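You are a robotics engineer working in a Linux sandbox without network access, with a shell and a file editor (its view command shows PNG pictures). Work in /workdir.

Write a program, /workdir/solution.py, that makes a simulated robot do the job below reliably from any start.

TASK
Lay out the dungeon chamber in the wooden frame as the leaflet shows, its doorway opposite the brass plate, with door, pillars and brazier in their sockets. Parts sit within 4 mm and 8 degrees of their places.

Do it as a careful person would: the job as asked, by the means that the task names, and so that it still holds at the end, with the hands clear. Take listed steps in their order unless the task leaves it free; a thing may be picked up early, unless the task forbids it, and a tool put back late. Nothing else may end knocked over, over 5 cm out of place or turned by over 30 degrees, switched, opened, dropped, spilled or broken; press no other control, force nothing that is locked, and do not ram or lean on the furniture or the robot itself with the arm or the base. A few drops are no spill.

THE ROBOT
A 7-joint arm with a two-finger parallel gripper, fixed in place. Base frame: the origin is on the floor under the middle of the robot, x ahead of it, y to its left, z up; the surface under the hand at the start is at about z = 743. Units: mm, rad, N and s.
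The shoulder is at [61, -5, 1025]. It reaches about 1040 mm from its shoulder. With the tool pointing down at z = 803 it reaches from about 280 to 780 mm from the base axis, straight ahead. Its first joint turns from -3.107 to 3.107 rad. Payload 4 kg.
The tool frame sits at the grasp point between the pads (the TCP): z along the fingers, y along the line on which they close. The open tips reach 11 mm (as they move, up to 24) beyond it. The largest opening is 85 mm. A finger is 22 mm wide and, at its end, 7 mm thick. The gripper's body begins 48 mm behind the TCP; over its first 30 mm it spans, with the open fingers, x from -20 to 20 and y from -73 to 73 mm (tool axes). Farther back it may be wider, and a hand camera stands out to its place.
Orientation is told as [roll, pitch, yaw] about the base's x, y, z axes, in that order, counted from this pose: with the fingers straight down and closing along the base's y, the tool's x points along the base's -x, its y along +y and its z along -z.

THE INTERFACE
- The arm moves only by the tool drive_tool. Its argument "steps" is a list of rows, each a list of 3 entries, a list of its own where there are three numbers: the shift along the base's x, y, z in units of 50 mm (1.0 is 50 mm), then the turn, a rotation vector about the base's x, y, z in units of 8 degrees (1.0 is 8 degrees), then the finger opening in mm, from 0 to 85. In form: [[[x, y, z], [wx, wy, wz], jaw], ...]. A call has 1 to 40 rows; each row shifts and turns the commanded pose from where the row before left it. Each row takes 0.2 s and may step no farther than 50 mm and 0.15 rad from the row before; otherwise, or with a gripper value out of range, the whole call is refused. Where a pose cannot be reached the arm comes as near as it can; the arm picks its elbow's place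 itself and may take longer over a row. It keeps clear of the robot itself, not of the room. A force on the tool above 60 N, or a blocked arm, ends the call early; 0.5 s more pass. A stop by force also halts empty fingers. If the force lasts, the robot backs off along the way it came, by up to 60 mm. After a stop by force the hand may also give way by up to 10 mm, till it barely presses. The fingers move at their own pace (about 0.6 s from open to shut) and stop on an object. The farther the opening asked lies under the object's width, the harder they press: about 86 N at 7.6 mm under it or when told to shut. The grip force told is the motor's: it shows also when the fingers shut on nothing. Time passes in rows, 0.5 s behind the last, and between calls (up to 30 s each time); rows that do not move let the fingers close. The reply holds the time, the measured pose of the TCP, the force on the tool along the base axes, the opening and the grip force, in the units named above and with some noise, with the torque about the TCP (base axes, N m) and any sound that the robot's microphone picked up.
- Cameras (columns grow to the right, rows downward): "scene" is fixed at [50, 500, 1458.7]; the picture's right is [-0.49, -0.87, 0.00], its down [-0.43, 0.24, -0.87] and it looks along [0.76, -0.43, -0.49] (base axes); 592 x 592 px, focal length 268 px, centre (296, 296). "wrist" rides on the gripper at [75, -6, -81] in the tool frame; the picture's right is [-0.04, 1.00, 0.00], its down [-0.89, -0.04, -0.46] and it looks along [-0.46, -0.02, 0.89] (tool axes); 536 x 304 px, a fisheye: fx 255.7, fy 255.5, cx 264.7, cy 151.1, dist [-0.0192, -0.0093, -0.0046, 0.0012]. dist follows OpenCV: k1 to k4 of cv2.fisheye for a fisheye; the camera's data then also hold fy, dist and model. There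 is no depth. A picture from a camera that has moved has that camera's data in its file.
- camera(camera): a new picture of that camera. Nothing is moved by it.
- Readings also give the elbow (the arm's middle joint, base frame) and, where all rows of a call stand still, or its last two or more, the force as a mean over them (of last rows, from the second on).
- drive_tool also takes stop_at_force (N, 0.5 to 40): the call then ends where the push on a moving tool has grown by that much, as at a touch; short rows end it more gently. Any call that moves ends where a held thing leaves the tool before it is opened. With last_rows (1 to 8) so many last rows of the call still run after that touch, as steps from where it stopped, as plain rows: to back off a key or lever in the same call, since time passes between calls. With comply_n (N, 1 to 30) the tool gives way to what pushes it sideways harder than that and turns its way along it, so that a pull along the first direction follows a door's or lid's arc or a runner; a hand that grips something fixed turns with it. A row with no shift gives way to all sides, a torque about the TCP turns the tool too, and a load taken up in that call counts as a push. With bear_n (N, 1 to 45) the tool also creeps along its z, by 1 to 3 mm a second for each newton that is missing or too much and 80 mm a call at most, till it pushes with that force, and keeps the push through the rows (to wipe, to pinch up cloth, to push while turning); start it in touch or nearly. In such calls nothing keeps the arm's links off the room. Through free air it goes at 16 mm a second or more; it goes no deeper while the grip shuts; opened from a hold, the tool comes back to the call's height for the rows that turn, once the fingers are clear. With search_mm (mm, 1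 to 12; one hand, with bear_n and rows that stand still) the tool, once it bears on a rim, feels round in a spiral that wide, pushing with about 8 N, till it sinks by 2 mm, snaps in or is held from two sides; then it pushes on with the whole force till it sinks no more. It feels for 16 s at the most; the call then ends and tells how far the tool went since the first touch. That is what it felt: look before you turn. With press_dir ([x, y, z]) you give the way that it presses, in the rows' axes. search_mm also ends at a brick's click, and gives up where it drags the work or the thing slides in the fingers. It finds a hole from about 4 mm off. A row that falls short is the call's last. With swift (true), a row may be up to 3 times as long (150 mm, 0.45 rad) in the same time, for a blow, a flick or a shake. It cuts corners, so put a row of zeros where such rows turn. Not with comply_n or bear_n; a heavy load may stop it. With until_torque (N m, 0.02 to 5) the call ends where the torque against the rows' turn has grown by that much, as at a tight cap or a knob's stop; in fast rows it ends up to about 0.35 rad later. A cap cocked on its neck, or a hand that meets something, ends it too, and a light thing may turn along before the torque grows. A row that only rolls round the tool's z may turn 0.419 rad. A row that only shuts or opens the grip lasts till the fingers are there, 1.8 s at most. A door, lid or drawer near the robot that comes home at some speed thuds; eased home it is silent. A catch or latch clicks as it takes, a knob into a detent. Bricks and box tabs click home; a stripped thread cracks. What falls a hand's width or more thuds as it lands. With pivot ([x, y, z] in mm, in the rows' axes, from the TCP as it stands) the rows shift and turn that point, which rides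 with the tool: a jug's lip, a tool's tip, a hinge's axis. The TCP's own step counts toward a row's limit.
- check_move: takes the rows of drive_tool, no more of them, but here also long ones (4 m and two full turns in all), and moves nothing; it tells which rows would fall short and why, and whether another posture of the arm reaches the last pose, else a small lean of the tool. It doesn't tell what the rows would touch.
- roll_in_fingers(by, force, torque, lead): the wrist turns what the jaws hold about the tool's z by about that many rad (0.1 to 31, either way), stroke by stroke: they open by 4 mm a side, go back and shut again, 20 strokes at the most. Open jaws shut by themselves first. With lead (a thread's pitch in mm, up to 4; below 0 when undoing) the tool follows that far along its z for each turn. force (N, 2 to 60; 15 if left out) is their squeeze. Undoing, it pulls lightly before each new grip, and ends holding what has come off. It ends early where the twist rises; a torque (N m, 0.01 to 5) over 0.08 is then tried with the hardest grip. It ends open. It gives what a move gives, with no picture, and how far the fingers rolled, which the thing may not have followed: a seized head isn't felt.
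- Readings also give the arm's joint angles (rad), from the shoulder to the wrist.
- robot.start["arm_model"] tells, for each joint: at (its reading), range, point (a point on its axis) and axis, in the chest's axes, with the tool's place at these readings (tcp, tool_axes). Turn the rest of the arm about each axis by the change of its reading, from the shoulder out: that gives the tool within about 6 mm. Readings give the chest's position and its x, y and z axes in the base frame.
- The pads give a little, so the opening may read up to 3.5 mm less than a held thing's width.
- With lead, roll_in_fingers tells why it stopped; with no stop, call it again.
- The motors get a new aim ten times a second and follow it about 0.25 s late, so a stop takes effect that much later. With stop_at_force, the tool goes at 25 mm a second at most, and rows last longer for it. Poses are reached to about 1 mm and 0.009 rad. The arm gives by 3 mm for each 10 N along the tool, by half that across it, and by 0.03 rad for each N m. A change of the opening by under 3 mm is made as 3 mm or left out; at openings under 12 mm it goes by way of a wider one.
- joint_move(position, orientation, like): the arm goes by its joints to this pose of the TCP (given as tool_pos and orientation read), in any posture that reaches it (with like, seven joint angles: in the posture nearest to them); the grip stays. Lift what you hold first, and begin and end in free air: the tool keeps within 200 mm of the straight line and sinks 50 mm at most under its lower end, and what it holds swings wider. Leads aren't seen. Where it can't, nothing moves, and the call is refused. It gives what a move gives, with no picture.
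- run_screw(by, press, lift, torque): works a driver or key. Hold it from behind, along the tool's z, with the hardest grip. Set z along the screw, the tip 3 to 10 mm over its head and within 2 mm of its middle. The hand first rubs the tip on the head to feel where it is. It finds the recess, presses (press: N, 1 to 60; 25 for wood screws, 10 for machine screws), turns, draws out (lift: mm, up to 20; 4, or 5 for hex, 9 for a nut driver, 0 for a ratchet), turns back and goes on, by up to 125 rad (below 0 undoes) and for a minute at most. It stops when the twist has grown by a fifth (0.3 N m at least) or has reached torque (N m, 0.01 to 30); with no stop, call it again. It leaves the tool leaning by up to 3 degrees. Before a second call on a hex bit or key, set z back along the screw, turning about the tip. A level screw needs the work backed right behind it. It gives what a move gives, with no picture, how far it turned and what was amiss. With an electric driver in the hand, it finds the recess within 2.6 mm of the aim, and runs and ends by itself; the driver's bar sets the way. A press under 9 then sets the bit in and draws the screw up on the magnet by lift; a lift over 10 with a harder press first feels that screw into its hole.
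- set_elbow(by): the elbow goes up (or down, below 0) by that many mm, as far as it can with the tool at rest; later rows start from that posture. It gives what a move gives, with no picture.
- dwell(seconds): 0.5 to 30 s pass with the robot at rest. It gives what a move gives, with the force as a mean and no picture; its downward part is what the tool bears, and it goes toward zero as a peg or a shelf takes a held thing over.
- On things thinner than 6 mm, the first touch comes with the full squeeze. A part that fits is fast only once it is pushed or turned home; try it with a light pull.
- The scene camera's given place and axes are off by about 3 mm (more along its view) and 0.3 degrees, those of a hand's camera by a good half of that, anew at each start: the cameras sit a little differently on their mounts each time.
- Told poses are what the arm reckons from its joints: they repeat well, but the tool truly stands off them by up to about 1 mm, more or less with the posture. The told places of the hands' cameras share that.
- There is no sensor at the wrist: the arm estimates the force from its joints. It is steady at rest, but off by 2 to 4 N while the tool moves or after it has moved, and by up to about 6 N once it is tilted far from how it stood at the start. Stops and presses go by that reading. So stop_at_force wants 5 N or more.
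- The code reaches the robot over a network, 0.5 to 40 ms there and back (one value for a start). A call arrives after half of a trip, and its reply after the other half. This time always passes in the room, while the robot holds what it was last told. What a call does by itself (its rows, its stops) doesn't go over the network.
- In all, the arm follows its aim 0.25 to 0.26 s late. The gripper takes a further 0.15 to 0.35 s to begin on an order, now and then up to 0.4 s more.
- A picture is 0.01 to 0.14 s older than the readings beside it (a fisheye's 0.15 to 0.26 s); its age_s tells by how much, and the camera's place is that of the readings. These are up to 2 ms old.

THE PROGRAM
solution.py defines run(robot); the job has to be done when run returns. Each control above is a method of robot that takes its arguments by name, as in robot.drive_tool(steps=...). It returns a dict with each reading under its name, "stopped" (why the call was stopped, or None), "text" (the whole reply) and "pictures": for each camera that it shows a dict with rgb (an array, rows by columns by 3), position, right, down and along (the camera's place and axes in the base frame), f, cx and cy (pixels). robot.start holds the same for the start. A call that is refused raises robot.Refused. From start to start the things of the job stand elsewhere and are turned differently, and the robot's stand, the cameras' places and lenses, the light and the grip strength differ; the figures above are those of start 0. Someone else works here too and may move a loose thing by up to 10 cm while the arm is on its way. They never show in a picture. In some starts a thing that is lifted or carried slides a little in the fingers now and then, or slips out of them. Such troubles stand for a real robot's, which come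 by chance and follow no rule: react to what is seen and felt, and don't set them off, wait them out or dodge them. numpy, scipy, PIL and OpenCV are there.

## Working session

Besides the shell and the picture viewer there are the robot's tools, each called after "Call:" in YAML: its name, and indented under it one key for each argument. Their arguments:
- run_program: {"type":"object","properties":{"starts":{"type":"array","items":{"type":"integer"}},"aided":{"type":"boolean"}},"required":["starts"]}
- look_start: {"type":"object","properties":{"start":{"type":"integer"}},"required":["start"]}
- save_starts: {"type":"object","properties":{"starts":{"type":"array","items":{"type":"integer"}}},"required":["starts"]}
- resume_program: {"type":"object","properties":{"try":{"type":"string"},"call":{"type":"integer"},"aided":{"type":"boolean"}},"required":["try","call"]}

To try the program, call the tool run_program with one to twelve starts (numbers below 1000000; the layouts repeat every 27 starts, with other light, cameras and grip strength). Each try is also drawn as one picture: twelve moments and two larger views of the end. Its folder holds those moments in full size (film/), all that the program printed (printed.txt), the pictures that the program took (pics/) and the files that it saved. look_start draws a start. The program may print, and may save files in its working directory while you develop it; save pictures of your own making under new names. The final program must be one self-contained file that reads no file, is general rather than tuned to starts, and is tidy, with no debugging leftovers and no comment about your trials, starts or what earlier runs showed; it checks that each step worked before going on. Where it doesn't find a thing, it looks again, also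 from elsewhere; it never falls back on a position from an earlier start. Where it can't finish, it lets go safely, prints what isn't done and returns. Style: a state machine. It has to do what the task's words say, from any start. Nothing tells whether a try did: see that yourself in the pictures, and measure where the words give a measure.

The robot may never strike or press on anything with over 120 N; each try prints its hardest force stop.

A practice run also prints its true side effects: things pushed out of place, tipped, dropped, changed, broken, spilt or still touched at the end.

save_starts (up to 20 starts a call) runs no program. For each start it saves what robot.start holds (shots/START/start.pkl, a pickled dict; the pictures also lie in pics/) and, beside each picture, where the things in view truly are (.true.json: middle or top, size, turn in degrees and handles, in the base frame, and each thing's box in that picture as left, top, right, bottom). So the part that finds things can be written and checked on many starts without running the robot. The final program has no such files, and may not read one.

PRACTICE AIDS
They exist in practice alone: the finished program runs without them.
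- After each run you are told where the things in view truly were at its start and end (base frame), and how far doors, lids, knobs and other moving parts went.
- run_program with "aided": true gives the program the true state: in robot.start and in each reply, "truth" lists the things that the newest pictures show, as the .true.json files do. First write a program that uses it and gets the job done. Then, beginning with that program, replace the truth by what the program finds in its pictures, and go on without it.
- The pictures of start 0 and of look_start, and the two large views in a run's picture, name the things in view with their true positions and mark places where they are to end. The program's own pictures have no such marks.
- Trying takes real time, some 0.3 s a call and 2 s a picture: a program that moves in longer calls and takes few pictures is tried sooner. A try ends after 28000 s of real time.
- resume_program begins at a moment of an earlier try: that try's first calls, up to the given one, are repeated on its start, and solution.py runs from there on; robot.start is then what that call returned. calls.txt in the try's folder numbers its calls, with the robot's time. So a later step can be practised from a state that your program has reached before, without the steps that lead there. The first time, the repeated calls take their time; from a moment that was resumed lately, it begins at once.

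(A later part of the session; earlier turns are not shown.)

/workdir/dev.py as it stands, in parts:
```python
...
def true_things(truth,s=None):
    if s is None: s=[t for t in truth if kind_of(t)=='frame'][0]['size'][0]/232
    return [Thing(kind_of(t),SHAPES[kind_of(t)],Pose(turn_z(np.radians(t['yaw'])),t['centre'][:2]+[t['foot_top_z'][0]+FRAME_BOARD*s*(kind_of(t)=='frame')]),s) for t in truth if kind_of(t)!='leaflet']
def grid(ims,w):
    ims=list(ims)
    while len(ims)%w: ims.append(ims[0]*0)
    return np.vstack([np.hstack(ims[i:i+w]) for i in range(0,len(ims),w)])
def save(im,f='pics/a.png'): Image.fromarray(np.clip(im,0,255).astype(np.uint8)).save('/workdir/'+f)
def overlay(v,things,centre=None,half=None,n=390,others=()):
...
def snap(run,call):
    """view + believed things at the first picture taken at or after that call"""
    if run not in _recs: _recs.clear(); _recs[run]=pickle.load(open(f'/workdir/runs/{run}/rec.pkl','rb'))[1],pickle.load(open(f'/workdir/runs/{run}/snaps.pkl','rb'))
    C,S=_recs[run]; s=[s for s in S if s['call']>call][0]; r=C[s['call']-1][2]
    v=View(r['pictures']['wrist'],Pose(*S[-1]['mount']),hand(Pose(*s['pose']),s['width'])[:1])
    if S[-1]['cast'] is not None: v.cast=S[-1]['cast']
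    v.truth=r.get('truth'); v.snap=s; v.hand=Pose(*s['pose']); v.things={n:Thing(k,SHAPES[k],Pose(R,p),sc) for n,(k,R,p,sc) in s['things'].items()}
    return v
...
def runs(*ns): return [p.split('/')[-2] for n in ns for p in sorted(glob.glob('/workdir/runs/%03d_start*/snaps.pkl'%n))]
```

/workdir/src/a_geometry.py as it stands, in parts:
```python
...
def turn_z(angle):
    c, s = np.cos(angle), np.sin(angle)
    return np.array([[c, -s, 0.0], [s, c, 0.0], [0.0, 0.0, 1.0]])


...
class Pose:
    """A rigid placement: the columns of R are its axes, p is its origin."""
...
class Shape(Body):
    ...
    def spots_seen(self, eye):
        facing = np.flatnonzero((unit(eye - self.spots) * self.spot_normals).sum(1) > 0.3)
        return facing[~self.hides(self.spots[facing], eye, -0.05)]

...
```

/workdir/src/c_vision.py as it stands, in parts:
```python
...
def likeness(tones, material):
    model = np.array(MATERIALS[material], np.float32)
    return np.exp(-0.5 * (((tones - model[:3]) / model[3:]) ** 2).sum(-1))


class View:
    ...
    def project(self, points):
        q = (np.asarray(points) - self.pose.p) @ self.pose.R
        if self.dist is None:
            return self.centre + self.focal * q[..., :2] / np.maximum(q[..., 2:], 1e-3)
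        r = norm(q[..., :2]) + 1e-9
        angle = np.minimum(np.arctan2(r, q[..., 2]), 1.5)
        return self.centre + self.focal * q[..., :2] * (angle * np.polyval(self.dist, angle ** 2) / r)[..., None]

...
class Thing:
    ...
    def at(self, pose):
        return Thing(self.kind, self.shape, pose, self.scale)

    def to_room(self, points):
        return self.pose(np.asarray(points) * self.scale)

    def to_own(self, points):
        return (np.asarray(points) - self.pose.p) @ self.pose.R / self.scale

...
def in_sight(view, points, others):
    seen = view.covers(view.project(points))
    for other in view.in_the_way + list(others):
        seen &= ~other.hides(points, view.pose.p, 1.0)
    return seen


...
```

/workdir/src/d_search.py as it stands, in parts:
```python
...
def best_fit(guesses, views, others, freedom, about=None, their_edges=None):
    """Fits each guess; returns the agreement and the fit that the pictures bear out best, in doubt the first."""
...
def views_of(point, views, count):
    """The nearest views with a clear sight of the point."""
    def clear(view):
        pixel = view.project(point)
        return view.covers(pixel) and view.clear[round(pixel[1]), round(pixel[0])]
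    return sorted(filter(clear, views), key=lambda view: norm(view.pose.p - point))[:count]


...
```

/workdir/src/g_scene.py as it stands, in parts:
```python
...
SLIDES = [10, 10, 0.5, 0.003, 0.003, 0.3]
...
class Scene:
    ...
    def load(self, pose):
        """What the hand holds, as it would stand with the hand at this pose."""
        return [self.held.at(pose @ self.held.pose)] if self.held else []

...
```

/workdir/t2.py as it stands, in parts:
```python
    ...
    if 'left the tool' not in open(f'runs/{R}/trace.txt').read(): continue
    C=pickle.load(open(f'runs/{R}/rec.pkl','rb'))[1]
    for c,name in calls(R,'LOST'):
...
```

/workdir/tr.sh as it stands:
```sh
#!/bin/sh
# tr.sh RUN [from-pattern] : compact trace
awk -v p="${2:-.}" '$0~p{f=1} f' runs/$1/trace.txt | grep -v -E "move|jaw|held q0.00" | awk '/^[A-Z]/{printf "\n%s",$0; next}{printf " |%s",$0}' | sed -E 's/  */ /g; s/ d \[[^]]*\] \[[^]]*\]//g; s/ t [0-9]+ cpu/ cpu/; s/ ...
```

```bash
cd /workdir && cat devtail.py dev.py replay.py t5.py t6.py ed.py
```

```text
# ======== DEV ONLY
import pickle, time as _time, traceback
np.set_printoptions(precision=1, suppress=True, linewidth=220)
_L = []
def _log(*a):
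    _L.append(' '.join(str(x) for x in a))
class _Rec:
    def __init__(s, r):
        s.r = r; s.start = r.start; s.Refused = r.Refused; s.calls = []; s.truth = r.start.get('truth'); s.clock = 0
    def __getattr__(s, n):
        def call(**k):
            x = getattr(s.r, n)(**k); s.calls.append((n, k, x)); s.clock = x.get('clock', s.clock)
            if n == 'camera': s.truth = x.get('truth')
            if x.get('stopped') and 'as much as was asked' not in str(x['stopped']) or 'out of reach' in x.get('text', ''): _log('   !! stop', len(s.calls), x['stopped'], 'OUT OF REACH' * ('out of reach' in x['text']))
            return x
        return call
_KIND = {'terrain': 'frame', 'arched': 'door', 'stone': 'pillar'}
def _kind(t): w = t['name'].split()[0]; return _KIND.get(w, w)
def _err(rec, th):
    T = [t for t in rec.truth or [] if _kind(t) == th.kind]
    if not T: return ''
    sh = th.shape; mid = th.to_room([0, 0, (sh.high[2] + (-FRAME_BOARD if th.kind == 'frame' else 0)) / 2])
    t = min(T, key=lambda t: norm(mid - t['centre'])); n = SYMMETRY.get(th.kind, 1)
    return 'err %s yaw %.1f tilt %.0f/%s' % (mid - t['centre'], np.degrees(wrap((th.pose.yaw - np.radians(t['yaw'])) * n) / n), np.degrees(th.pose.tilt), t['tilt'])
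_agreement = agreement; _q = []
def agreement(*a, **k):
    q = _agreement(*a, **k); _q.append(q or 0); return q
def _wrap(cls, name, after):
    f = getattr(cls, name)
    @functools.wraps(f)
    def g(self, *a, **k):
        ctx = after(self, *a, **k); next(ctx); r = f(self, *a, **k)
        try: ctx.send(r)
        except StopIteration: pass
        return r
    setattr(cls, name, g)
def _track(s, name, *a, **k):
    b = s.things.get(name); _q.clear(); r = yield; t = s.things.get(name)
    d = '' if b is None or t is None else 'd %s %s' % (s.arm.pose.R.T @ (t.pose.p - b.pose.p), np.degrees(s.arm.pose.R.T @ turn_vector(t.pose.R @ b.pose.R.T)))
    _log('     see', name, r, 'q%.2f' % max(_q + [0]), d, _err(s.arm.robot, t) if t else '')
def _follow(s, poses, *a, **k):
    r = yield
    if 'stop_at_force' in k or not r: _log('     move', k.get('stop_at_force', ''), r, 'stopped' * s.stopped, 'off', s.pose.p - poses[-1].p, 'F', s.force)
def _jaw(s, o):
    yield
    if abs(s.width - o) > .7: _log('     jaw %.1f -> %.1f' % (o, s.width), s.robot.calls[-1][2]['grip_force'])
_wrap(Scene, 'track', _track); _wrap(Scene, 'find', _track); _wrap(Arm, 'follow', _follow); _wrap(Arm, 'set_jaw', _jaw)
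def _state(name):
    def f(s):
        _log('%s [%s] call %d t %.0f cpu %.0f' % (name.upper(), s.name, len(s.robot.calls), s.robot.clock, _time.process_time())); s.count[name] += 1
        yield
        if name == 'plan' and s.grasp and s.name in s.scene.things:
            _log('     cost %.1f width %.1f' % (s.grasp.cost, s.grasp.width), 'hold', s.grasp.hold.p, 'stopover', s.stopover and s.stopover.p, 'q', s.arm.posture(s.part.pose @ s.grasp.hold), 'tilt %.0f' % np.degrees(s.part.pose.tilt))
        if name == 'find_parts':
            T = s.robot.start.get('truth'); L = s.scene.things.get('leaflet'); _log('     scale %.3f' % s.scene.scale, T and '%.3f' % (T[0]['size'][0] / 232.8 / s.scene.scale), 'mount', s.scene.mount.p, 1000 * turn_vector(s.scene.mount.R), 'leaflet', L and L.middle, L and '%.0f' % np.degrees(L.pose.yaw))
        if name in ('lower', 'press', 'close_up') and s.scene.held: _log('     offset', s.offset(), 'F', s.arm.force, 'misses', *s.misses[-1:])
        if name == 'press' and s.misses and s.height() > 5: s.count['miss'] += 1
    return f
_names = [n for n, f in vars(Job).items() if callable(f)]
for _n in _names[_names.index('survey'):]: _wrap(Job, _n, _state(_n))
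def run(robot):
    rec = _Rec(robot); job = Job(rec); job.count = Counter()
    try: job.run()
    except Exception: _log(traceback.format_exc()); print(traceback.format_exc()[-600:])
    finally:
        print({k: v for k, v in job.count.items() if k in ('approach', 'search', 'search_table', 'search_frame', 'lost', 'put_aside', 'miss') or k in ('survey', 'inspect') and v > 1}, 'cpu %.0f' % _time.process_time()); open('trace.txt', 'w').write('\n'.join(_L) + '\n')
        if not getattr(type(robot), 'replay', False): pickle.dump((rec.start, rec.calls), open('rec.pkl', 'wb')); pickle.dump(_snaps, open('snaps.pkl', 'wb'))
    return job
_snaps = []
def _tf(s, *a, **k):
    g = _track(s, 'frame'); next(g); r = yield
    try: g.send(r)
    except StopIteration: pass
_wrap(Scene, 'track_frame', _tf)
def _look(s):
    b = s.held; _q.clear(); v = yield
    if b: _log('     held q%.2f/%.2f' % ((_q + [0])[0], max(_q + [0])), 'd', s.held.pose(b.pose.inverse().p), np.degrees(turn_vector(s.held.pose.R @ b.pose.R.T)), _err(s.arm.robot, s.load(s.arm.pose)[0]))
    _snaps.append(dict(call=len(s.arm.robot.calls), pose=(s.arm.pose.R, s.arm.pose.p), width=s.arm.width, mount=(s.mount.R, s.mount.p), cast=s.cast, table=s.table, scale=s.scale, seated=list(s.seated),
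                       things={n: (t.kind, t.pose.R.copy(), t.pose.p.copy(), t.scale) for n, t in s.things.items()}))
_wrap(Scene, 'look', _look)
import glob,pickle,json,sys,time
from PIL import Image
for f in sorted(glob.glob('/workdir/src/*.py')): exec(compile(open(f).read(),f,'exec'))
KIND={'terrain':'frame','arched':'door','stone':'pillar'}
def kind_of(t): w=t['name'].split()[0]; return KIND.get(w,w)
def true_things(truth,s=None):
    if s is None: s=[t for t in truth if kind_of(t)=='frame'][0]['size'][0]/232
    return [Thing(kind_of(t),SHAPES[kind_of(t)],Pose(turn_z(np.radians(t['yaw'])),t['centre'][:2]+[t['foot_top_z'][0]+FRAME_BOARD*s*(kind_of(t)=='frame')]),s) for t in truth if kind_of(t)!='leaflet']
def grid(ims,w):
    ims=list(ims)
    while len(ims)%w: ims.append(ims[0]*0)
    return np.vstack([np.hstack(ims[i:i+w]) for i in range(0,len(ims),w)])
def save(im,f='pics/a.png'): Image.fromarray(np.clip(im,0,255).astype(np.uint8)).save('/workdir/'+f)
def overlay(v,things,centre=None,half=None,n=390,others=()):
    if centre is None: centre=things[0].middle
    if half is None: half=things[0].radius*1.1
    c=v.project(centre); k=n/(2*half*v.focal[0]/norm(centre-v.pose.p))
    U=np.stack(np.meshgrid(np.arange(n),np.arange(n)),-1); im=v.colours(c+(U-n/2)/k).clip(0,255).astype(np.uint8).copy()
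    for t in things:
        m=EdgeMatch(v,t,[o for o in list(things)+list(others) if o is not t],2)
        for p,a,l,o,w in zip(m.pixels,m.across,m.length,m.offset,m.weight):
            d=a[::-1]*[1,-1]*l*.2
            cv2.line(im,tuple((((p-d-c)*k+n/2)*16).astype(int)),tuple((((p+d-c)*k+n/2)*16).astype(int)),(0,255,0) if abs(o)<.8 and w>0.01 else (255,0,255),1,cv2.LINE_AA,4)
    return im
def load_log(run):
    L=pickle.load(open(f'/workdir/runs/{run}/log.pkl','rb')); V=[]
    for l in L:
        v=View(l['pic'],in_the_way=[Thing('fingers',fingers(round(l['w'])),Pose(*l['pose']),1)] if l['tag']!='scene' else []); v.tag=l['tag']; v.log=l; V.append(v)
    return V
RUNS=['007_start%d'%s for s in (0,1,3,5,6,34,35,9,38,10)]
_recs={}
def snap(run,call):
    """view + believed things at the first picture taken at or after that call"""
    if run not in _recs: _recs.clear(); _recs[run]=pickle.load(open(f'/workdir/runs/{run}/rec.pkl','rb'))[1],pickle.load(open(f'/workdir/runs/{run}/snaps.pkl','rb'))
    C,S=_recs[run]; s=[s for s in S if s['call']>call][0]; r=C[s['call']-1][2]
    v=View(r['pictures']['wrist'],Pose(*S[-1]['mount']),hand(Pose(*s['pose']),s['width'])[:1])
    if S[-1]['cast'] is not None: v.cast=S[-1]['cast']
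    v.truth=r.get('truth'); v.snap=s; v.hand=Pose(*s['pose']); v.things={n:Thing(k,SHAPES[k],Pose(R,p),sc) for n,(k,R,p,sc) in s['things'].items()}
    return v
import re
def calls(run,pat): return [(int(re.search(r'call (\d+)',l).group(1)),re.search(r'\[(.*?)\]',l).group(1)) for l in open(f'/workdir/runs/{run}/trace.txt') if re.match(pat,l)]
def runs(*ns): return [p.split('/')[-2] for n in ns for p in sorted(glob.glob('/workdir/runs/%03d_start*/snaps.pkl'%n))]
"""replay a recorded run offline with the current code: R=replay('011_start0', upto)"""
from dev import *
exec(compile(open('/workdir/devtail.py').read(),'devtail','exec'))
class End(BaseException): pass
class Fake:
    replay=True
    class Refused(Exception): pass
    def __init__(s,run,upto): s.start,s.calls=pickle.load(open(f'/workdir/runs/{run}/rec.pkl','rb')); s.i=0; s.upto=upto or len(s.calls)
    def __getattr__(s,n):
        def call(**k):
            if s.i>=s.upto or s.calls[s.i][0]!=n: print('replay ends at',s.i,n); raise End()
            s.i+=1; return s.calls[s.i-1][2]
        return call
def replay(run,upto=None):
    rec=_Rec(Fake(run,upto)); job=Job(rec); job.count=Counter()
    try: job.run()
    except End: pass
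    return job
from dev import *
def scene_of(v):
    s=Scene.__new__(Scene); s.things=dict(v.things); s.seated=list(v.snap['seated']); s.table=v.snap['table']; s.scale=v.snap['scale']; return s
if __name__=='__main__':
  for R,c in [('019_start6',28),('019_start6',93),('019_start6',117),('014_start7',197),('014_start7',240),('018_start10',calls('018_start10','SEARCH')[1][0]),('018_start11',calls('018_start11','SEARCH')[0][0])]:
    V=[snap(R,c)]; V+=[snap(R,V[-1].snap['call'])]; V+=[snap(R,V[-1].snap['call'])]
    name=[n for k,n in calls(R,'SEARCH') if k==c][0]
    s=scene_of(snap(R,114 if c==117 else V[-1].snap['call'])); m=s.things[name].middle[:2]; out=[]
    O=s.others(name); E={v:[EdgeMatch(v,o,[x for x in O if x is not o],3) for o in O] for v in V}
    q,p=best_fit([s.things[name]],V,O,TUMBLES); out.append('TRUE %s %.2f>%.2f'%(p.kind,q,agreement(p,V,O,E)))
    O=s.others(); E={v:[EdgeMatch(v,o,[x for x in O if x is not o],3) for o in O] for v in V}
    for kind in ('pillar','door','brazier','dais','well'):
        t=time.time(); o=[]
        for G in s._guesses(Thing(kind,SHAPES[kind],Pose(),s.scale),V,(m-150,m+150),True):
            F=[best_fit([g],V,s.others(),TUMBLES) for g in G]
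            o.append('%.2f'%max([agreement(p,views_of(p.middle,V,4),O,E) for q,p in F if s._rests(p,3)]+[0]))
        out.append(kind+' '+'/'.join(o))
    print(R,c,*out,sep='  ')
from replay import *
def job_at(R,c,base):
    v=snap(R,c); f=Fake(base,None); j=Job(f); s=j.scene; s.things=dict(v.things); s.seated=list(v.snap['seated']); s.table=v.snap['table']; s.scale=v.snap['scale']; return j
if __name__=='__main__':
    j=job_at('021_start10',329,'018_start10'); j.name='brazier'; t=time.time(); r=j.planner(j.part).stopover(j.part); print(r and (r[0][1:],r[0].hold.p,r[1].p),time.time()-t)
def sub(f,*pairs):
    p='/workdir/src/'+f if '/' not in f else f; s=open(p).read()
    for a,b in zip(pairs[::2],pairs[1::2]):
        assert s.count(a)==1,(f,s.count(a),a); s=s.replace(a,b)
    open(p,'w').write(s)
def between(f,a,b,new):
    p='/workdir/src/'+f; s=open(p).read(); assert s.count(a)==1,(f,s.count(a),a); i=s.index(a); j=s.index(b,i+1) if b else len(s)
    open(p,'w').write(s[:i]+new+s[j:])
```

```bash
cd /workdir && ./tr.sh 023_start58 . 1500 | head -8; ./tr.sh 023_start58 "call 148" 600 | head -12; ls runs/023_start58 | head -20
```

```text
SURVEY [None] call 0 cpu 1
FIND_FRAME [None] call 15 cpu 1
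FEEL_MAT [None] call 21 cpu 5
FIND_PARTS [None] call 27 cpu 8 | see red banner tile True q0.66 err [ 1.6 -2.2 1. ] yaw -0.2 tilt 0/0 | see blue banner tile True q0.58 err [-0.3 -1. 1.2] yaw 0.4 tilt 0/0 | see doorway tile True q0.70 err [-0.9 0.5 -0.1] yaw -0.4 tilt 0/0 | see dais tile True q0.62 err [-0.6 -0.6 -0.1] yaw -0.3 tilt 0/0 | see well tile True q0.55 err [-113.5 456.4 0.6] yaw 58.8 tilt 0/0 | see stair tile True q0.42 err [ 111.1 -456.5 -0.3] yaw -58.8 tilt 0/0 | see door True q0.56 err [-1.2 -0.5 0.2] yaw -0.0 tilt 0/0 | see brazier True q0.58 err [ 0.9 -0.2 0.2] yaw -0.5 tilt 0/0 | see left pillar True q0.54 err [-2.2 -2.5 -0.4] yaw -0.4 tilt 0/0 | see right pillar True q0.51 err [ 0.9 -1.8 -0.5] yaw 0.1 tilt 0/0 | scale 1.007 0.998 mount [ 0.8 -0.5 4. ] [-0.3 1.2 5.4] leaflet [ 895. -153. 873.5] -81
NEXT_STEP [None] call 30 cpu 34
PLAN [red banner tile] call 30 cpu 34 | cost 8.6 width 9.9 hold [-19.1 3.4 38.3] stopover None q [-0.3 1.2 0. 0.7 0.3 1. -0.9] tilt 0
APPROACH [red banner tile] call 30 cpu 35 | see red banner tile True q0.75 err [ 1.1 -0.8 1.1] yaw -0.4 tilt 0/0

NEXT_STEP [dais tile] call 148 cpu 67
PLAN [well tile] call 148 cpu 67 | cost 0.0 width 9.9 hold [-44.3 0. 38.6] stopover None q [-0.4 0.7 0. 1.9 0. 0.6 2.7] tilt 0
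APPROACH [well tile] call 148 cpu 67 | see well tile True q0.59 err [-112.6 455.2 0.7] yaw 58.4 tilt 0/0
TAKE [well tile] call 151 cpu 67
SEARCH [well tile] call 153 cpu 67 | see well tile True q0.52 err [-112.7 454.9 0.6] yaw 58.4 tilt 0/0 | see well tile True q0.52 err [-112.7 455. 0.6] yaw 58.4 tilt 0/0
PLAN [well tile] call 160 cpu 77 | cost 0.0 width 9.9 hold [-44.3 0. 38.6] stopover None q [-0.4 0.7 0. 1.9 0. 0.6 2.7] tilt 0
APPROACH [well tile] call 160 cpu 77 | see well tile True q0.60 err [-112.3 454.6 0.8] yaw 58.5 tilt 0/0
TAKE [well tile] call 162 cpu 78
SEARCH [well tile] call 164 cpu 78 | see well tile True q0.50 err [-112.6 455.2 0.3] yaw 58.5 tilt 0/0 | see well tile True q0.50 err [-112.6 455.2 0. ] yaw 58.5 tilt 0/0
PLAN [well tile] call 171 cpu 88 | cost 0.0 width 9.9 hold [-44.3 0. 38.6] stopover None q [-0.4 0.7 0. 1.9 -0. 0.6 2.7] tilt 0
APPROACH [well tile] call 171 cpu 88 | see well tile True q0.57 err [-111.9 455.1 0.1] yaw 58.4 tilt 0/0
calls.txt
film
film.png
pics
printed.txt
rec.pkl
snaps.pkl
solution.py
trace.txt
```

```bash
cd /workdir && cat src/b_shapes.py && cat > t8.py <<'E'
from dev import *
R='023_start58'
V=[];c=0
for i in range(10):
    v=snap(R,c); V.append(v); c=v.snap['call']
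T=snap(R,31).things
w,s=T['well tile'],T['stair tile']
ims=[]
for th in (w,s):
    for v in views_of(th.middle,V,3): ims.append(overlay(v,[],th.middle,70,300))
    ims.append(overlay(views_of(th.middle,V,3)[0],[th],th.middle,70,300))
v=snap(R,149); ims+= [overlay(v,[],w.middle,70,300),overlay(v,[v.things['well tile']],w.middle,70,300)]
save(grid(ims,4))
E
python3 t8.py
```

```text
# ---------------------------------------------------------------- the kit
# Sizes are those of a kit with 25 mm flagstones; the kit at hand is measured against them.
# Each part has the axes that it has in the finished chamber: the brass plate lies toward -y.

LONG, SHORT = 49.7, 24.7
BEVEL = 1.3
SLAB, PAVING, WALL_TOP = 8.0, 9.0, 45.0
FRAME_BOARD, RIM = 12.0, 7.2
SOCKET_FLOOR, DAIS_SOCKET_FLOOR = 4.0, 21.0


def paving(x0, x1, y0, y1):
    return box(x0, x1, y0, y1, BEVEL, PAVING, "paving")


def wall(x0, x1, y0, y1):
    return box(x0, x1, y0, y1, PAVING, WALL_TOP, "wall")


def paving_joints(half_x, half_y, wanted):
    lines = [((x, y + 2), (x, y + 23)) for x in range(25 - half_x, half_x, 25) for y in range(-half_y, half_y, 25)]
    lines += [((x + 2, y), (x + 23, y)) for y in range(25 - half_y, half_y, 25) for x in range(-half_x, half_x, 25)]
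    return [(a + (PAVING,), b + (PAVING,)) for a, b in lines if wanted(*np.mean([a, b], 0))]


def banner_tile(m, colour):
    cell = (*sorted((-0.7 * m, SHORT * m)), -25.7, 0.7)
    socket = (12.5 * m - 9.4, 12.5 * m + 9.4, -21.9, -3.1)
    solids = socketed(cell, socket, BEVEL, SOCKET_FLOOR, SLAB, "paving")
    solids += [paving(-SHORT, SHORT, -LONG, -25.7), paving(-SHORT, SHORT, 0.7, LONG),
               paving(-SHORT * m, -0.7 * m, -25.7, 0.7),
               wall(-23.75 * m, -14.25 * m, -48.75, 48.75), wall(-14.25 * m, 23.75 * m, 39.25, 48.75),
               box(-6.1 * m, 16.1 * m, 38.1, 48.4, 18, WALL_TOP + 0.3, colour)]
    return Shape(solids, joints=paving_joints(25, 50, lambda x, y: np.hypot(x - 12.5 * m, y + 12.5) > 13))


def doorway_tile():
    solids = socketed((-25.7, 25.7, -0.7, SHORT), (-22.4, 22.4, 6.1, 21.9), BEVEL, SOCKET_FLOOR, SLAB, "paving")
    solids.append(paving(-25.7, 25.7, -SHORT, -0.7))
    for m in (1, -1):
        solids += [paving(25.7 * m, LONG * m, -SHORT, SHORT), wall(24.4 * m, 48.75 * m, 14.25, 23.75)]
    return Shape(solids, joints=paving_joints(50, 25, lambda x, y: y < 0 or abs(x) > 25))


def dais_tile():
    solids = [paving(-LONG, LONG, -SHORT, SHORT), block(30, 20, PAVING, 11.8, "sand")]
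    solids += socketed((-21.9, 21.9, -14.9, 14.9), (-9.5, 9.5, -9.5, 9.5), 11.8, DAIS_SOCKET_FLOOR, 25.9, "sand")
    return Shape(solids, joints=paving_joints(50, 25, lambda x, y: abs(x) > 25))


def well_tile():
    solids = [paving(-LONG, LONG, -SHORT, SHORT), wall(-48.75, -39.25, -23.75, 23.75),
              lathe([(17, PAVING), (17, 25.9)], "sand", 6), lathe([(12, PAVING), (12, 26.2)], "water", 6)]
    return Shape(solids, joints=paving_joints(50, 25, lambda x, y: True))


def stair_tile():
    solids = [paving(-LONG, LONG, -SHORT, SHORT), wall(39.25, 48.75, -23.75, 23.75)]
    solids += [box(-16 + 11.05 * i, -4.95 + 11.05 * i, -16, 16, PAVING, 15.8 + 7 * i, "sand") for i in range(5)]
    return Shape(solids, joints=paving_joints(50, 25, lambda x, y: x < 0))


def arched_door():
    def arch(radius, half_thickness, material):
        outline = [(radius, 4.9), (-radius, 4.9)]
        outline += [(radius * np.cos(a), 36.2 + radius * np.sin(a)) for a in np.linspace(0, np.pi, 9)]
        return Solid([(x, m * half_thickness, z) for x, z in outline for m in (1, -1)], material)
    return Shape([block(22, 7.4, BEVEL, 4.9, "sand"), arch(22, 4.55, "sand"), arch(15.7, 4.85, "wood")])


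def pillar():
    return Shape([block(9, 9, 1, 11, "sand"), lathe([(7.25, 11), (7.25, 47.8)], "sand"), block(8.9, 8.9, 47.8, 56, "sand")])


def brazier():
    return Shape([block(9, 9, BEVEL, 11.3, "iron"), lathe([(6.5, 11.3), (11.45, 22.9), (11.45, 31.1)], "brass"),
                  lathe([(9.75, 31.1), (4.5, 38.5), (0.4, 45)], "flame")])


def terrain_frame():
    """Its origin lies in the middle of the mat."""
    foot = 2 - FRAME_BOARD
    section = [(0.8, foot), (0.8, RIM - 1.8), (2.6, RIM), (16, RIM), (16.4, foot)]
    solids = [block(100.8, 75.8, foot, 0, "mat"), box(-38, 38, -89.6, -78.9, RIM - 1, RIM + 0.3, "brass")]
    for m in (1, -1):
        solids += [Solid([(m * (100 + d), e * (75 + d), z) for d, z in section for e in (1, -1)], "wood"),
                   Solid([(e * (100 + d), m * (75 + d), z) for d, z in section for e in (1, -1)], "wood")]
    return Shape(solids, piece=10)


def leaflet():
    def sheet(x0, x1, y0, y1, front, material):
        return Solid(stand(box(x0, x1, y0, y1, -2, front).points), material)
    stand = Pose(turn([0.96, 0, 0]), [0, 0, 132])
    print_areas = [(-202, 103, 122, 140), (-192, -122, 36, 74), (18, 82, -134, -92), (110, 203, -156, -88)]
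    return Shape([sheet(-210, 210, -160, 160, 1, "paper")] + [sheet(*a, 1.3, "ink") for a in print_areas], piece=20)


def tip_reach(opening):
    """How far the finger tips stand beyond the TCP."""
    return np.sqrt(57 ** 2 - (opening / 2 - 5) ** 2) - 32.5


@functools.lru_cache(maxsize=None)
def fingers(opening):
    face, tip = opening / 2, tip_reach(opening)
    links = [(face, tip - 39), (face + 8, tip - 35), (face + 29, tip - 41), (face + 34, tip - 48), (66, -75), (5, -85)]
    solids = []
    for m in (1, -1):
        solids += [box(-11, 11, m * face, m * (face + 7), tip - 38, tip, "iron"),
                   box(-8, 8, m * (face + 7), m * (face + 14), tip - 40, tip - 7, "iron"),
                   Solid([(x, m * y, z) for y, z in links for x in (-18, 18)], "iron")]
    return Shape(solids)


HAND_BACK = Shape([box(-20, 20, -35, 35, -80, -48, "iron"), lathe([(42, -78), (48, -160), (48, -330)], "iron"),
                   box(45, 115, -45, 45, -135, -66, "iron")], piece=10)
SHAPES = {"leaflet": leaflet(),
          "frame": terrain_frame(), "red": banner_tile(1, "red"), "blue": banner_tile(-1, "blue"),
          "doorway": doorway_tile(), "dais": dais_tile(), "well": well_tile(), "stair": stair_tile(),
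          "door": arched_door(), "pillar": pillar(), "brazier": brazier()}
SYMMETRY = {"red": 1, "blue": 1, "doorway": 1, "dais": 2, "well": 1, "stair": 1, "door": 2, "pillar": 4, "brazier": 4}
```

View /workdir/pics/a.png

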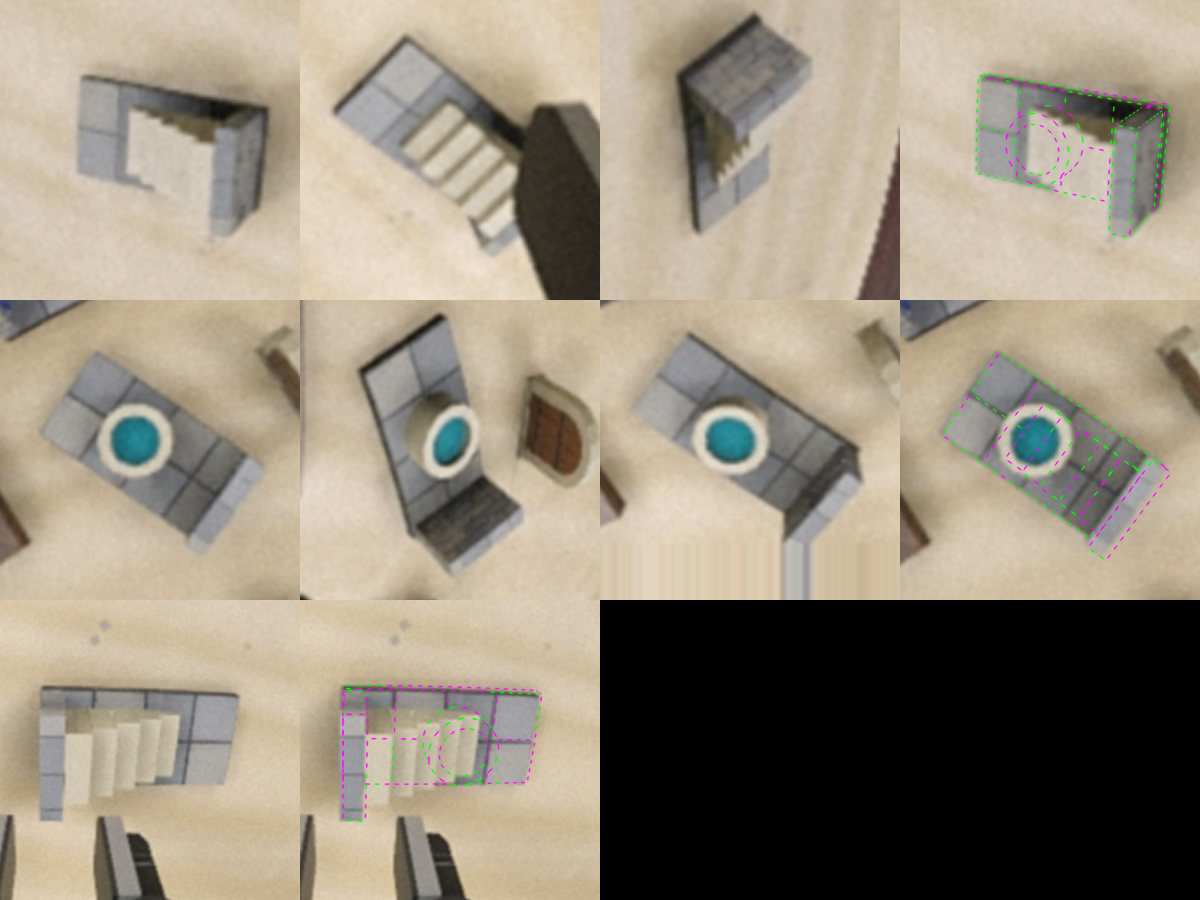

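```bash
cd /workdir && cat > t8.py <<'E'
from dev import *
def mats(thing,views,others):
    colours={}
    for view in views:
        index = thing.shape.spots_seen(thing.to_own(view.pose.p))
        index = index[in_sight(view, thing.to_room(thing.shape.spots[index]), others)]
        for material in set(thing.shape.spot_materials[index]):
            spots = thing.shape.spots[index[thing.shape.spot_materials[index] == material]]
            tones = view.tones(view.colours(view.project(thing.to_room(spots))))
            colours.setdefault(material, []).extend(likeness(tones, material))
    return ' '.join('%s %.2f(%d)'%(k,np.mean(c),len(c)) for k,c in sorted(colours.items()))
def survey(R):
    V=[];c=0
    for i in range(10):
        v=snap(R,c); V.append(v); c=v.snap['call']
    return V
if __name__=='__main__':
  for R in runs(13,14,15,16,17,18,23):
    try: V=survey(R); st=pickle.load(open(f'runs/{R}/rec.pkl','rb'))[0]; T=true_things(st['truth'])
    except Exception as e: print(R,e); continue
    try: w=[t for t in T if t.kind=='well'][0]; s=[t for t in T if t.kind=='stair'][0]
    except IndexError: continue
    O=[t for t in T if t not in (w,s)]
    f=Pose(turn_z(np.pi)); out=[]
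    for th in (w,w.at(s.pose@f),s,s.at(w.pose@f)):
        q,p=best_fit([th],V,O,SLIDES); m=mats(p,views_of(p.middle,V,4),O)
        out.append('%.2f %s'%(q,re.sub(r'(paving|wall) \S+ ?','',m)))
    print(R,*out,sep=' | ')
E
python3 t8.py; ls runs | tr '\n' ' '; du -sh runs
```

```text
013_start0 | 0.66 sand 0.53(115) water 0.84(84) | 0.54 sand 0.74(116) water 0.03(84) | 0.68 sand 0.83(612)  | 0.47 sand 0.25(604) 
013_start1 | 0.74 sand 0.52(122) water 0.40(84) | 0.45 sand 0.66(121) water 0.01(84) | 0.64 sand 0.79(682)  | 0.51 sand 0.37(570) 
013_start2 | 0.69 sand 0.56(115) water 0.62(84) | 0.56 sand 0.69(100) water 0.03(84) | 0.75 sand 0.78(538)  | 0.51 sand 0.19(670) 
013_start3 | 0.46 sand 0.56(109) water 0.74(84) | 0.42 sand 0.76(120) water 0.02(84) | 0.58 sand 0.85(738)  | 0.35 sand 0.32(599) 
013_start4 | 0.75 sand 0.58(98) water 0.59(80) | 0.50 sand 0.61(122) water 0.03(84) | 0.64 sand 0.67(478)  | 0.50 sand 0.27(524) 
013_start5 | 0.75 sand 0.51(118) water 0.51(82) | 0.54 sand 0.71(111) water 0.03(83) | 0.77 sand 0.69(621)  | 0.55 sand 0.31(403) 
014_start0 | 0.76 sand 0.52(118) water 0.85(84) | 0.50 sand 0.75(119) water 0.03(84) | 0.65 sand 0.83(616)  | 0.54 sand 0.26(604) 
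014_start2 | 0.76 sand 0.55(121) water 0.62(84) | 0.47 sand 0.71(100) water 0.03(84) | 0.62 sand 0.79(539)  | 0.56 sand 0.22(676) 
014_start3 | 0.74 sand 0.56(111) water 0.77(84) | 0.57 sand 0.75(120) water 0.03(84) | 0.70 sand 0.81(656)  | 0.51 sand 0.31(626) 
014_start4 | 0.73 sand 0.56(101) water 0.60(77) | 0.52 sand 0.64(118) water 0.03(84) | 0.68 sand 0.68(440)  | 0.51 sand 0.27(529) 
014_start6 | 0.60 sand 0.60(113) water 0.77(84) | 0.56 sand 0.74(101) water 0.04(84) | 0.63 sand 0.90(259)  | 0.45 sand 0.26(708) 
014_start7 | 0.79 sand 0.60(124) water 0.76(84) | 0.60 sand 0.64(88) water 0.03(63) | 0.73 sand 0.59(334)  | 0.56 sand 0.33(771) 
014_start8 | 0.79 sand 0.57(101) water 0.06(63) | 0.53 sand 0.62(97) water 0.02(63) | 0.68 sand 0.66(428)  | 0.58 sand 0.28(481) 
014_start9 | 0.73 sand 0.54(102) water 0.84(70) | 0.57 sand 0.61(119) water 0.04(84) | 0.75 sand 0.72(557)  | 0.53 sand 0.23(448) 
018_start1 | 0.74 sand 0.50(121) water 0.43(84) | 0.50 sand 0.67(123) water 0.01(84) | 0.76 sand 0.79(684)  | 0.50 sand 0.36(569) 
018_start10 | 0.71 sand 0.66(115) water 0.77(84) | 0.58 sand 0.76(116) water 0.02(83) | 0.73 sand 0.83(454)  | 0.52 sand 0.31(736) 
018_start11 | 0.78 sand 0.57(125) water 0.61(84) | 0.54 sand 0.54(119) water 0.03(84) | 0.72 sand 0.74(582)  | 0.56 sand 0.24(603) 
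018_start2 | 0.60 sand 0.58(121) water 0.58(84) | 0.45 sand 0.71(98) water 0.03(84) | 0.57 sand 0.77(538)  | 0.47 sand 0.23(674) 
018_start3 | 0.66 sand 0.59(111) water 0.74(84) | 0.54 sand 0.78(120) water 0.03(84) | 0.68 sand 0.85(658)  | 0.47 sand 0.33(624) 
018_start6 | 0.62 sand 0.61(113) water 0.77(84) | 0.51 sand 0.73(101) water 0.04(84) | 0.58 sand 0.89(259)  | 0.46 sand 0.26(708) 
023_start28 | 0.72 sand 0.53(114) water 0.50(81) | 0.52 sand 0.62(120) water 0.01(84) | 0.73 sand 0.75(684)  | 0.54 sand 0.39(581) 
023_start32 | 0.77 sand 0.49(125) water 0.60(84) | 0.47 sand 0.62(118) water 0.02(84) | 0.75 sand 0.58(594)  | 0.56 sand 0.37(435) 
023_start37 | 0.63 sand 0.67(118) water 0.74(84) | 0.50 sand 0.78(123) water 0.02(84) | 0.66 sand 0.80(546)  | 0.46 sand 0.31(762) 
023_start38 | 0.64 sand 0.48(125) water 0.71(84) | 0.50 sand 0.55(120) water 0.04(84) | 0.64 sand 0.66(602)  | 0.45 sand 0.25(652) 
023_start58 | 0.54 sand 0.59(114) water 0.71(84) | 0.56 sand 0.61(88) water 0.04(63) | 0.70 sand 0.76(315)  | 0.43 sand 0.28(703) 
023_start62 | 0.66 sand 0.59(121) water 0.20(79) | 0.50 sand 0.66(97) water 0.03(63) | 0.63 sand 0.68(428)  | 0.49 sand 0.29(649) 
002_start1 003_start0 004_start7 005_start7 005_start8 006_start8 007_start0 007_start1 007_start10 007_start29 007_start3 007_start31 007_start34 007_start35 007_start38 007_start5 007_start6 007_start9 009_start0 010_start0 011_start0 012_start0 012_start1 012_start2 012_start3 012_start4 012_start5 013_start0 013_start1 013_start2 013_start3 013_start4 013_start5 014_start0 014_start2 014_start3 014_start4 014_start6 014_start7 014_start8 014_start9 015_start2 016_start2 017_start2 018_start1 018_start10 018_start11 018_start2 018_start3 018_start6 019_start6 020_start3 021_start10 022_start11 023_start28 023_start32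 023_start37 023_start38 023_start58 023_start62 2.3G	runs
```

```bash
cd /workdir && cat > t9.py <<'E'
from t8 import *
np.set_printoptions(precision=2,suppress=True,linewidth=200)
def tones(thing,views,others,material):
    out=[]
    for view in views:
        index = thing.shape.spots_seen(thing.to_own(view.pose.p))
        index = index[in_sight(view, thing.to_room(thing.shape.spots[index]), others)]
        spots = thing.shape.spots[index[thing.shape.spot_materials[index] == material]]
        if len(spots): out.extend(view.tones(view.colours(view.project(thing.to_room(spots)))))
    out=np.array(out).reshape(-1,3)
    return '%s %.2f'%(np.median(out,0),likeness(out,material).mean())
seen=set()
for R in runs(13,14,18,23):
    if R[4:] in seen: continue
    seen.add(R[4:])
    V=survey(R); st=pickle.load(open(f'runs/{R}/rec.pkl','rb'))[0]; T=true_things(st['truth']); out=[]
    for k,m in (('well','water'),('red','red'),('blue','blue'),('door','wood'),('brazier','flame')):
        th=[t for t in T if t.kind==k][0]; O=[t for t in T if t is not th]
        q,p=best_fit([th],V,O,SLIDES); out.append(tones(p,views_of(p.middle,V,4),O,m))
    print(R[4:],*out,sep=' | ')
E
python3 t9.py
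```

```text
start0 | [-0.9   0.18 -0.79] 0.84 | [ 0.52 -0.05 -0.94] 0.60 | [-0.2   0.45 -0.52] 0.83 | [ 0.29 -0.34 -1.14] 0.41 | [ 0.41 -0.9  -0.62] 0.74
start1 | [-0.38  0.08 -0.48] 0.40 | [ 0.91 -0.21 -1.26] 0.53 | [-0.2   0.58 -0.9 ] 0.68 | [nan nan nan] nan | [ 0.48 -0.57 -0.58] 0.57
start2 | [-1.09  0.21 -0.97] 0.62 | [ 0.87 -0.1  -1.22] 0.59 | [-0.13  0.44 -0.91] 0.63 | [ 0.26 -0.26 -1.11] 0.56 | [ 0.43 -0.76 -0.64] 0.75
start3 | [-0.85  0.19 -0.59] 0.74 | [ 0.33 -0.06 -0.27] 0.37 | [-0.24  0.52 -0.48] 0.75 | [ 0.3  -0.22 -0.89] 0.73 | [ 0.33 -0.76 -0.45] 0.67
start4 | [-1.28  0.17 -0.78] 0.59 | [ 1.05 -0.14 -1.2 ] 0.52 | [-0.28  0.62 -0.96] 0.70 | [ 0.39 -0.28 -1.07] 0.30 | [ 0.49 -0.99 -0.55] 0.60
start5 | [-0.45  0.09 -0.6 ] 0.51 | [ 0.96  0.03 -1.08] 0.68 | [-0.22  0.44 -0.35] 0.73 | [nan nan nan] nan | [ 0.47 -0.62 -0.42] 0.79
start6 | [-0.94  0.23 -0.78] 0.77 | [ 0.78 -0.25 -1.25] 0.55 | [-0.3   0.62 -0.59] 0.97 | [ 0.22 -0.25 -1.08] 0.65 | [ 0.4  -0.56 -0.49] 0.70
start7 | [-1.15  0.19 -0.63] 0.76 | [ 0.65 -0.09 -1.45] 0.50 | [-0.26  0.56 -0.35] 0.83 | [ 0.31 -0.32 -1.18] 0.33 | [ 0.49 -1.12 -0.41] 0.47
start8 | [-0.    0.03  0.17] 0.06 | [ 0.98  0.09 -1.17] 0.66 | [-0.24  0.5  -0.32] 0.77 | [ 0.31 -0.11 -1.24] 0.40 | [ 0.52 -0.7  -0.48] 0.84
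start9 | [-1.    0.18 -0.83] 0.84 | [ 0.71 -0.03 -1.33] 0.55 | [-0.1   0.46 -1.25] 0.45 | [ 0.25 -0.33 -1.13] 0.46 | [ 0.36 -0.65 -0.47] 0.69
start10 | [-1.11  0.13 -0.62] 0.77 | [ 0.9  -0.02 -0.92] 0.70 | [-0.21  0.5  -1.18] 0.51 | [ 0.29 -0.25 -0.8 ] 0.74 | [ 0.44 -0.83 -0.33] 0.51
start11 | [-1.08  0.11 -0.98] 0.61 | [ 0.97  0.18 -1.07] 0.60 | [-0.37  0.7  -1.22] 0.56 | [ 0.26 -0.2  -0.9 ] 0.81 | [ 0.5  -0.73 -0.58] 0.82
start28 | [-1.01  0.14 -0.69] 0.50 | [ 1.08  0.01 -1.29] 0.56 | [-0.21  0.53 -0.79] 0.65 | [nan nan nan] nan | [ 0.54 -0.85 -0.42] 0.69
start32 | [-0.65  0.08 -0.53] 0.60 | [ 1.13  0.01 -0.91] 0.57 | [-0.29  0.5  -0.25] 0.73 | [nan nan nan] nan | [ 0.44 -0.85 -0.37] 0.70
start37 | [-0.93  0.1  -0.64] 0.74 | [ 0.84 -0.01 -0.86] 0.70 | [-0.17  0.48 -1.16] 0.52 | [ 0.3  -0.17 -1.04] 0.61 | [ 0.5  -0.67 -0.33] 0.69
start38 | [-0.65  0.13 -0.77] 0.71 | [ 0.69  0.03 -1.07] 0.70 | [-0.2   0.56 -1.19] 0.61 | [ 0.21 -0.2  -0.85] 0.86 | [ 0.36 -0.69 -0.56] 0.71
start58 | [-1.04  0.16 -0.77] 0.71 | [ 0.87 -0.03 -1.1 ] 0.72 | [-0.22  0.5  -0.63] 0.75 | [ 0.29 -0.25 -1.14] 0.51 | [ 0.43 -0.77 -0.55] 0.73
start62 | [-0.08  0.   -0.1 ] 0.20 | [ 0.84  0.06 -1.18] 0.69 | [-0.2   0.39 -0.35] 0.69 | [ 0.22 -0.16 -1.21] 0.53 | [ 0.4  -0.72 -0.55] 0.76
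numpy/_core/fromnumeric.py:3860: RuntimeWarning: Mean of empty slice.
  return _methods._mean(a, axis=axis, dtype=dtype,
numpy/_core/_methods.py:136: RuntimeWarning: invalid value encountered in divide
  ret = um.true_divide(
/workdir/t9.py:11: RuntimeWarning: Mean of empty slice.
  return '%s %.2f'%(np.median(out,0),likeness(out,material).mean())
numpy/_core/_methods.py:144: RuntimeWarning: invalid value encountered in scalar divide
  ret = ret.dtype.type(ret / rcount)
```

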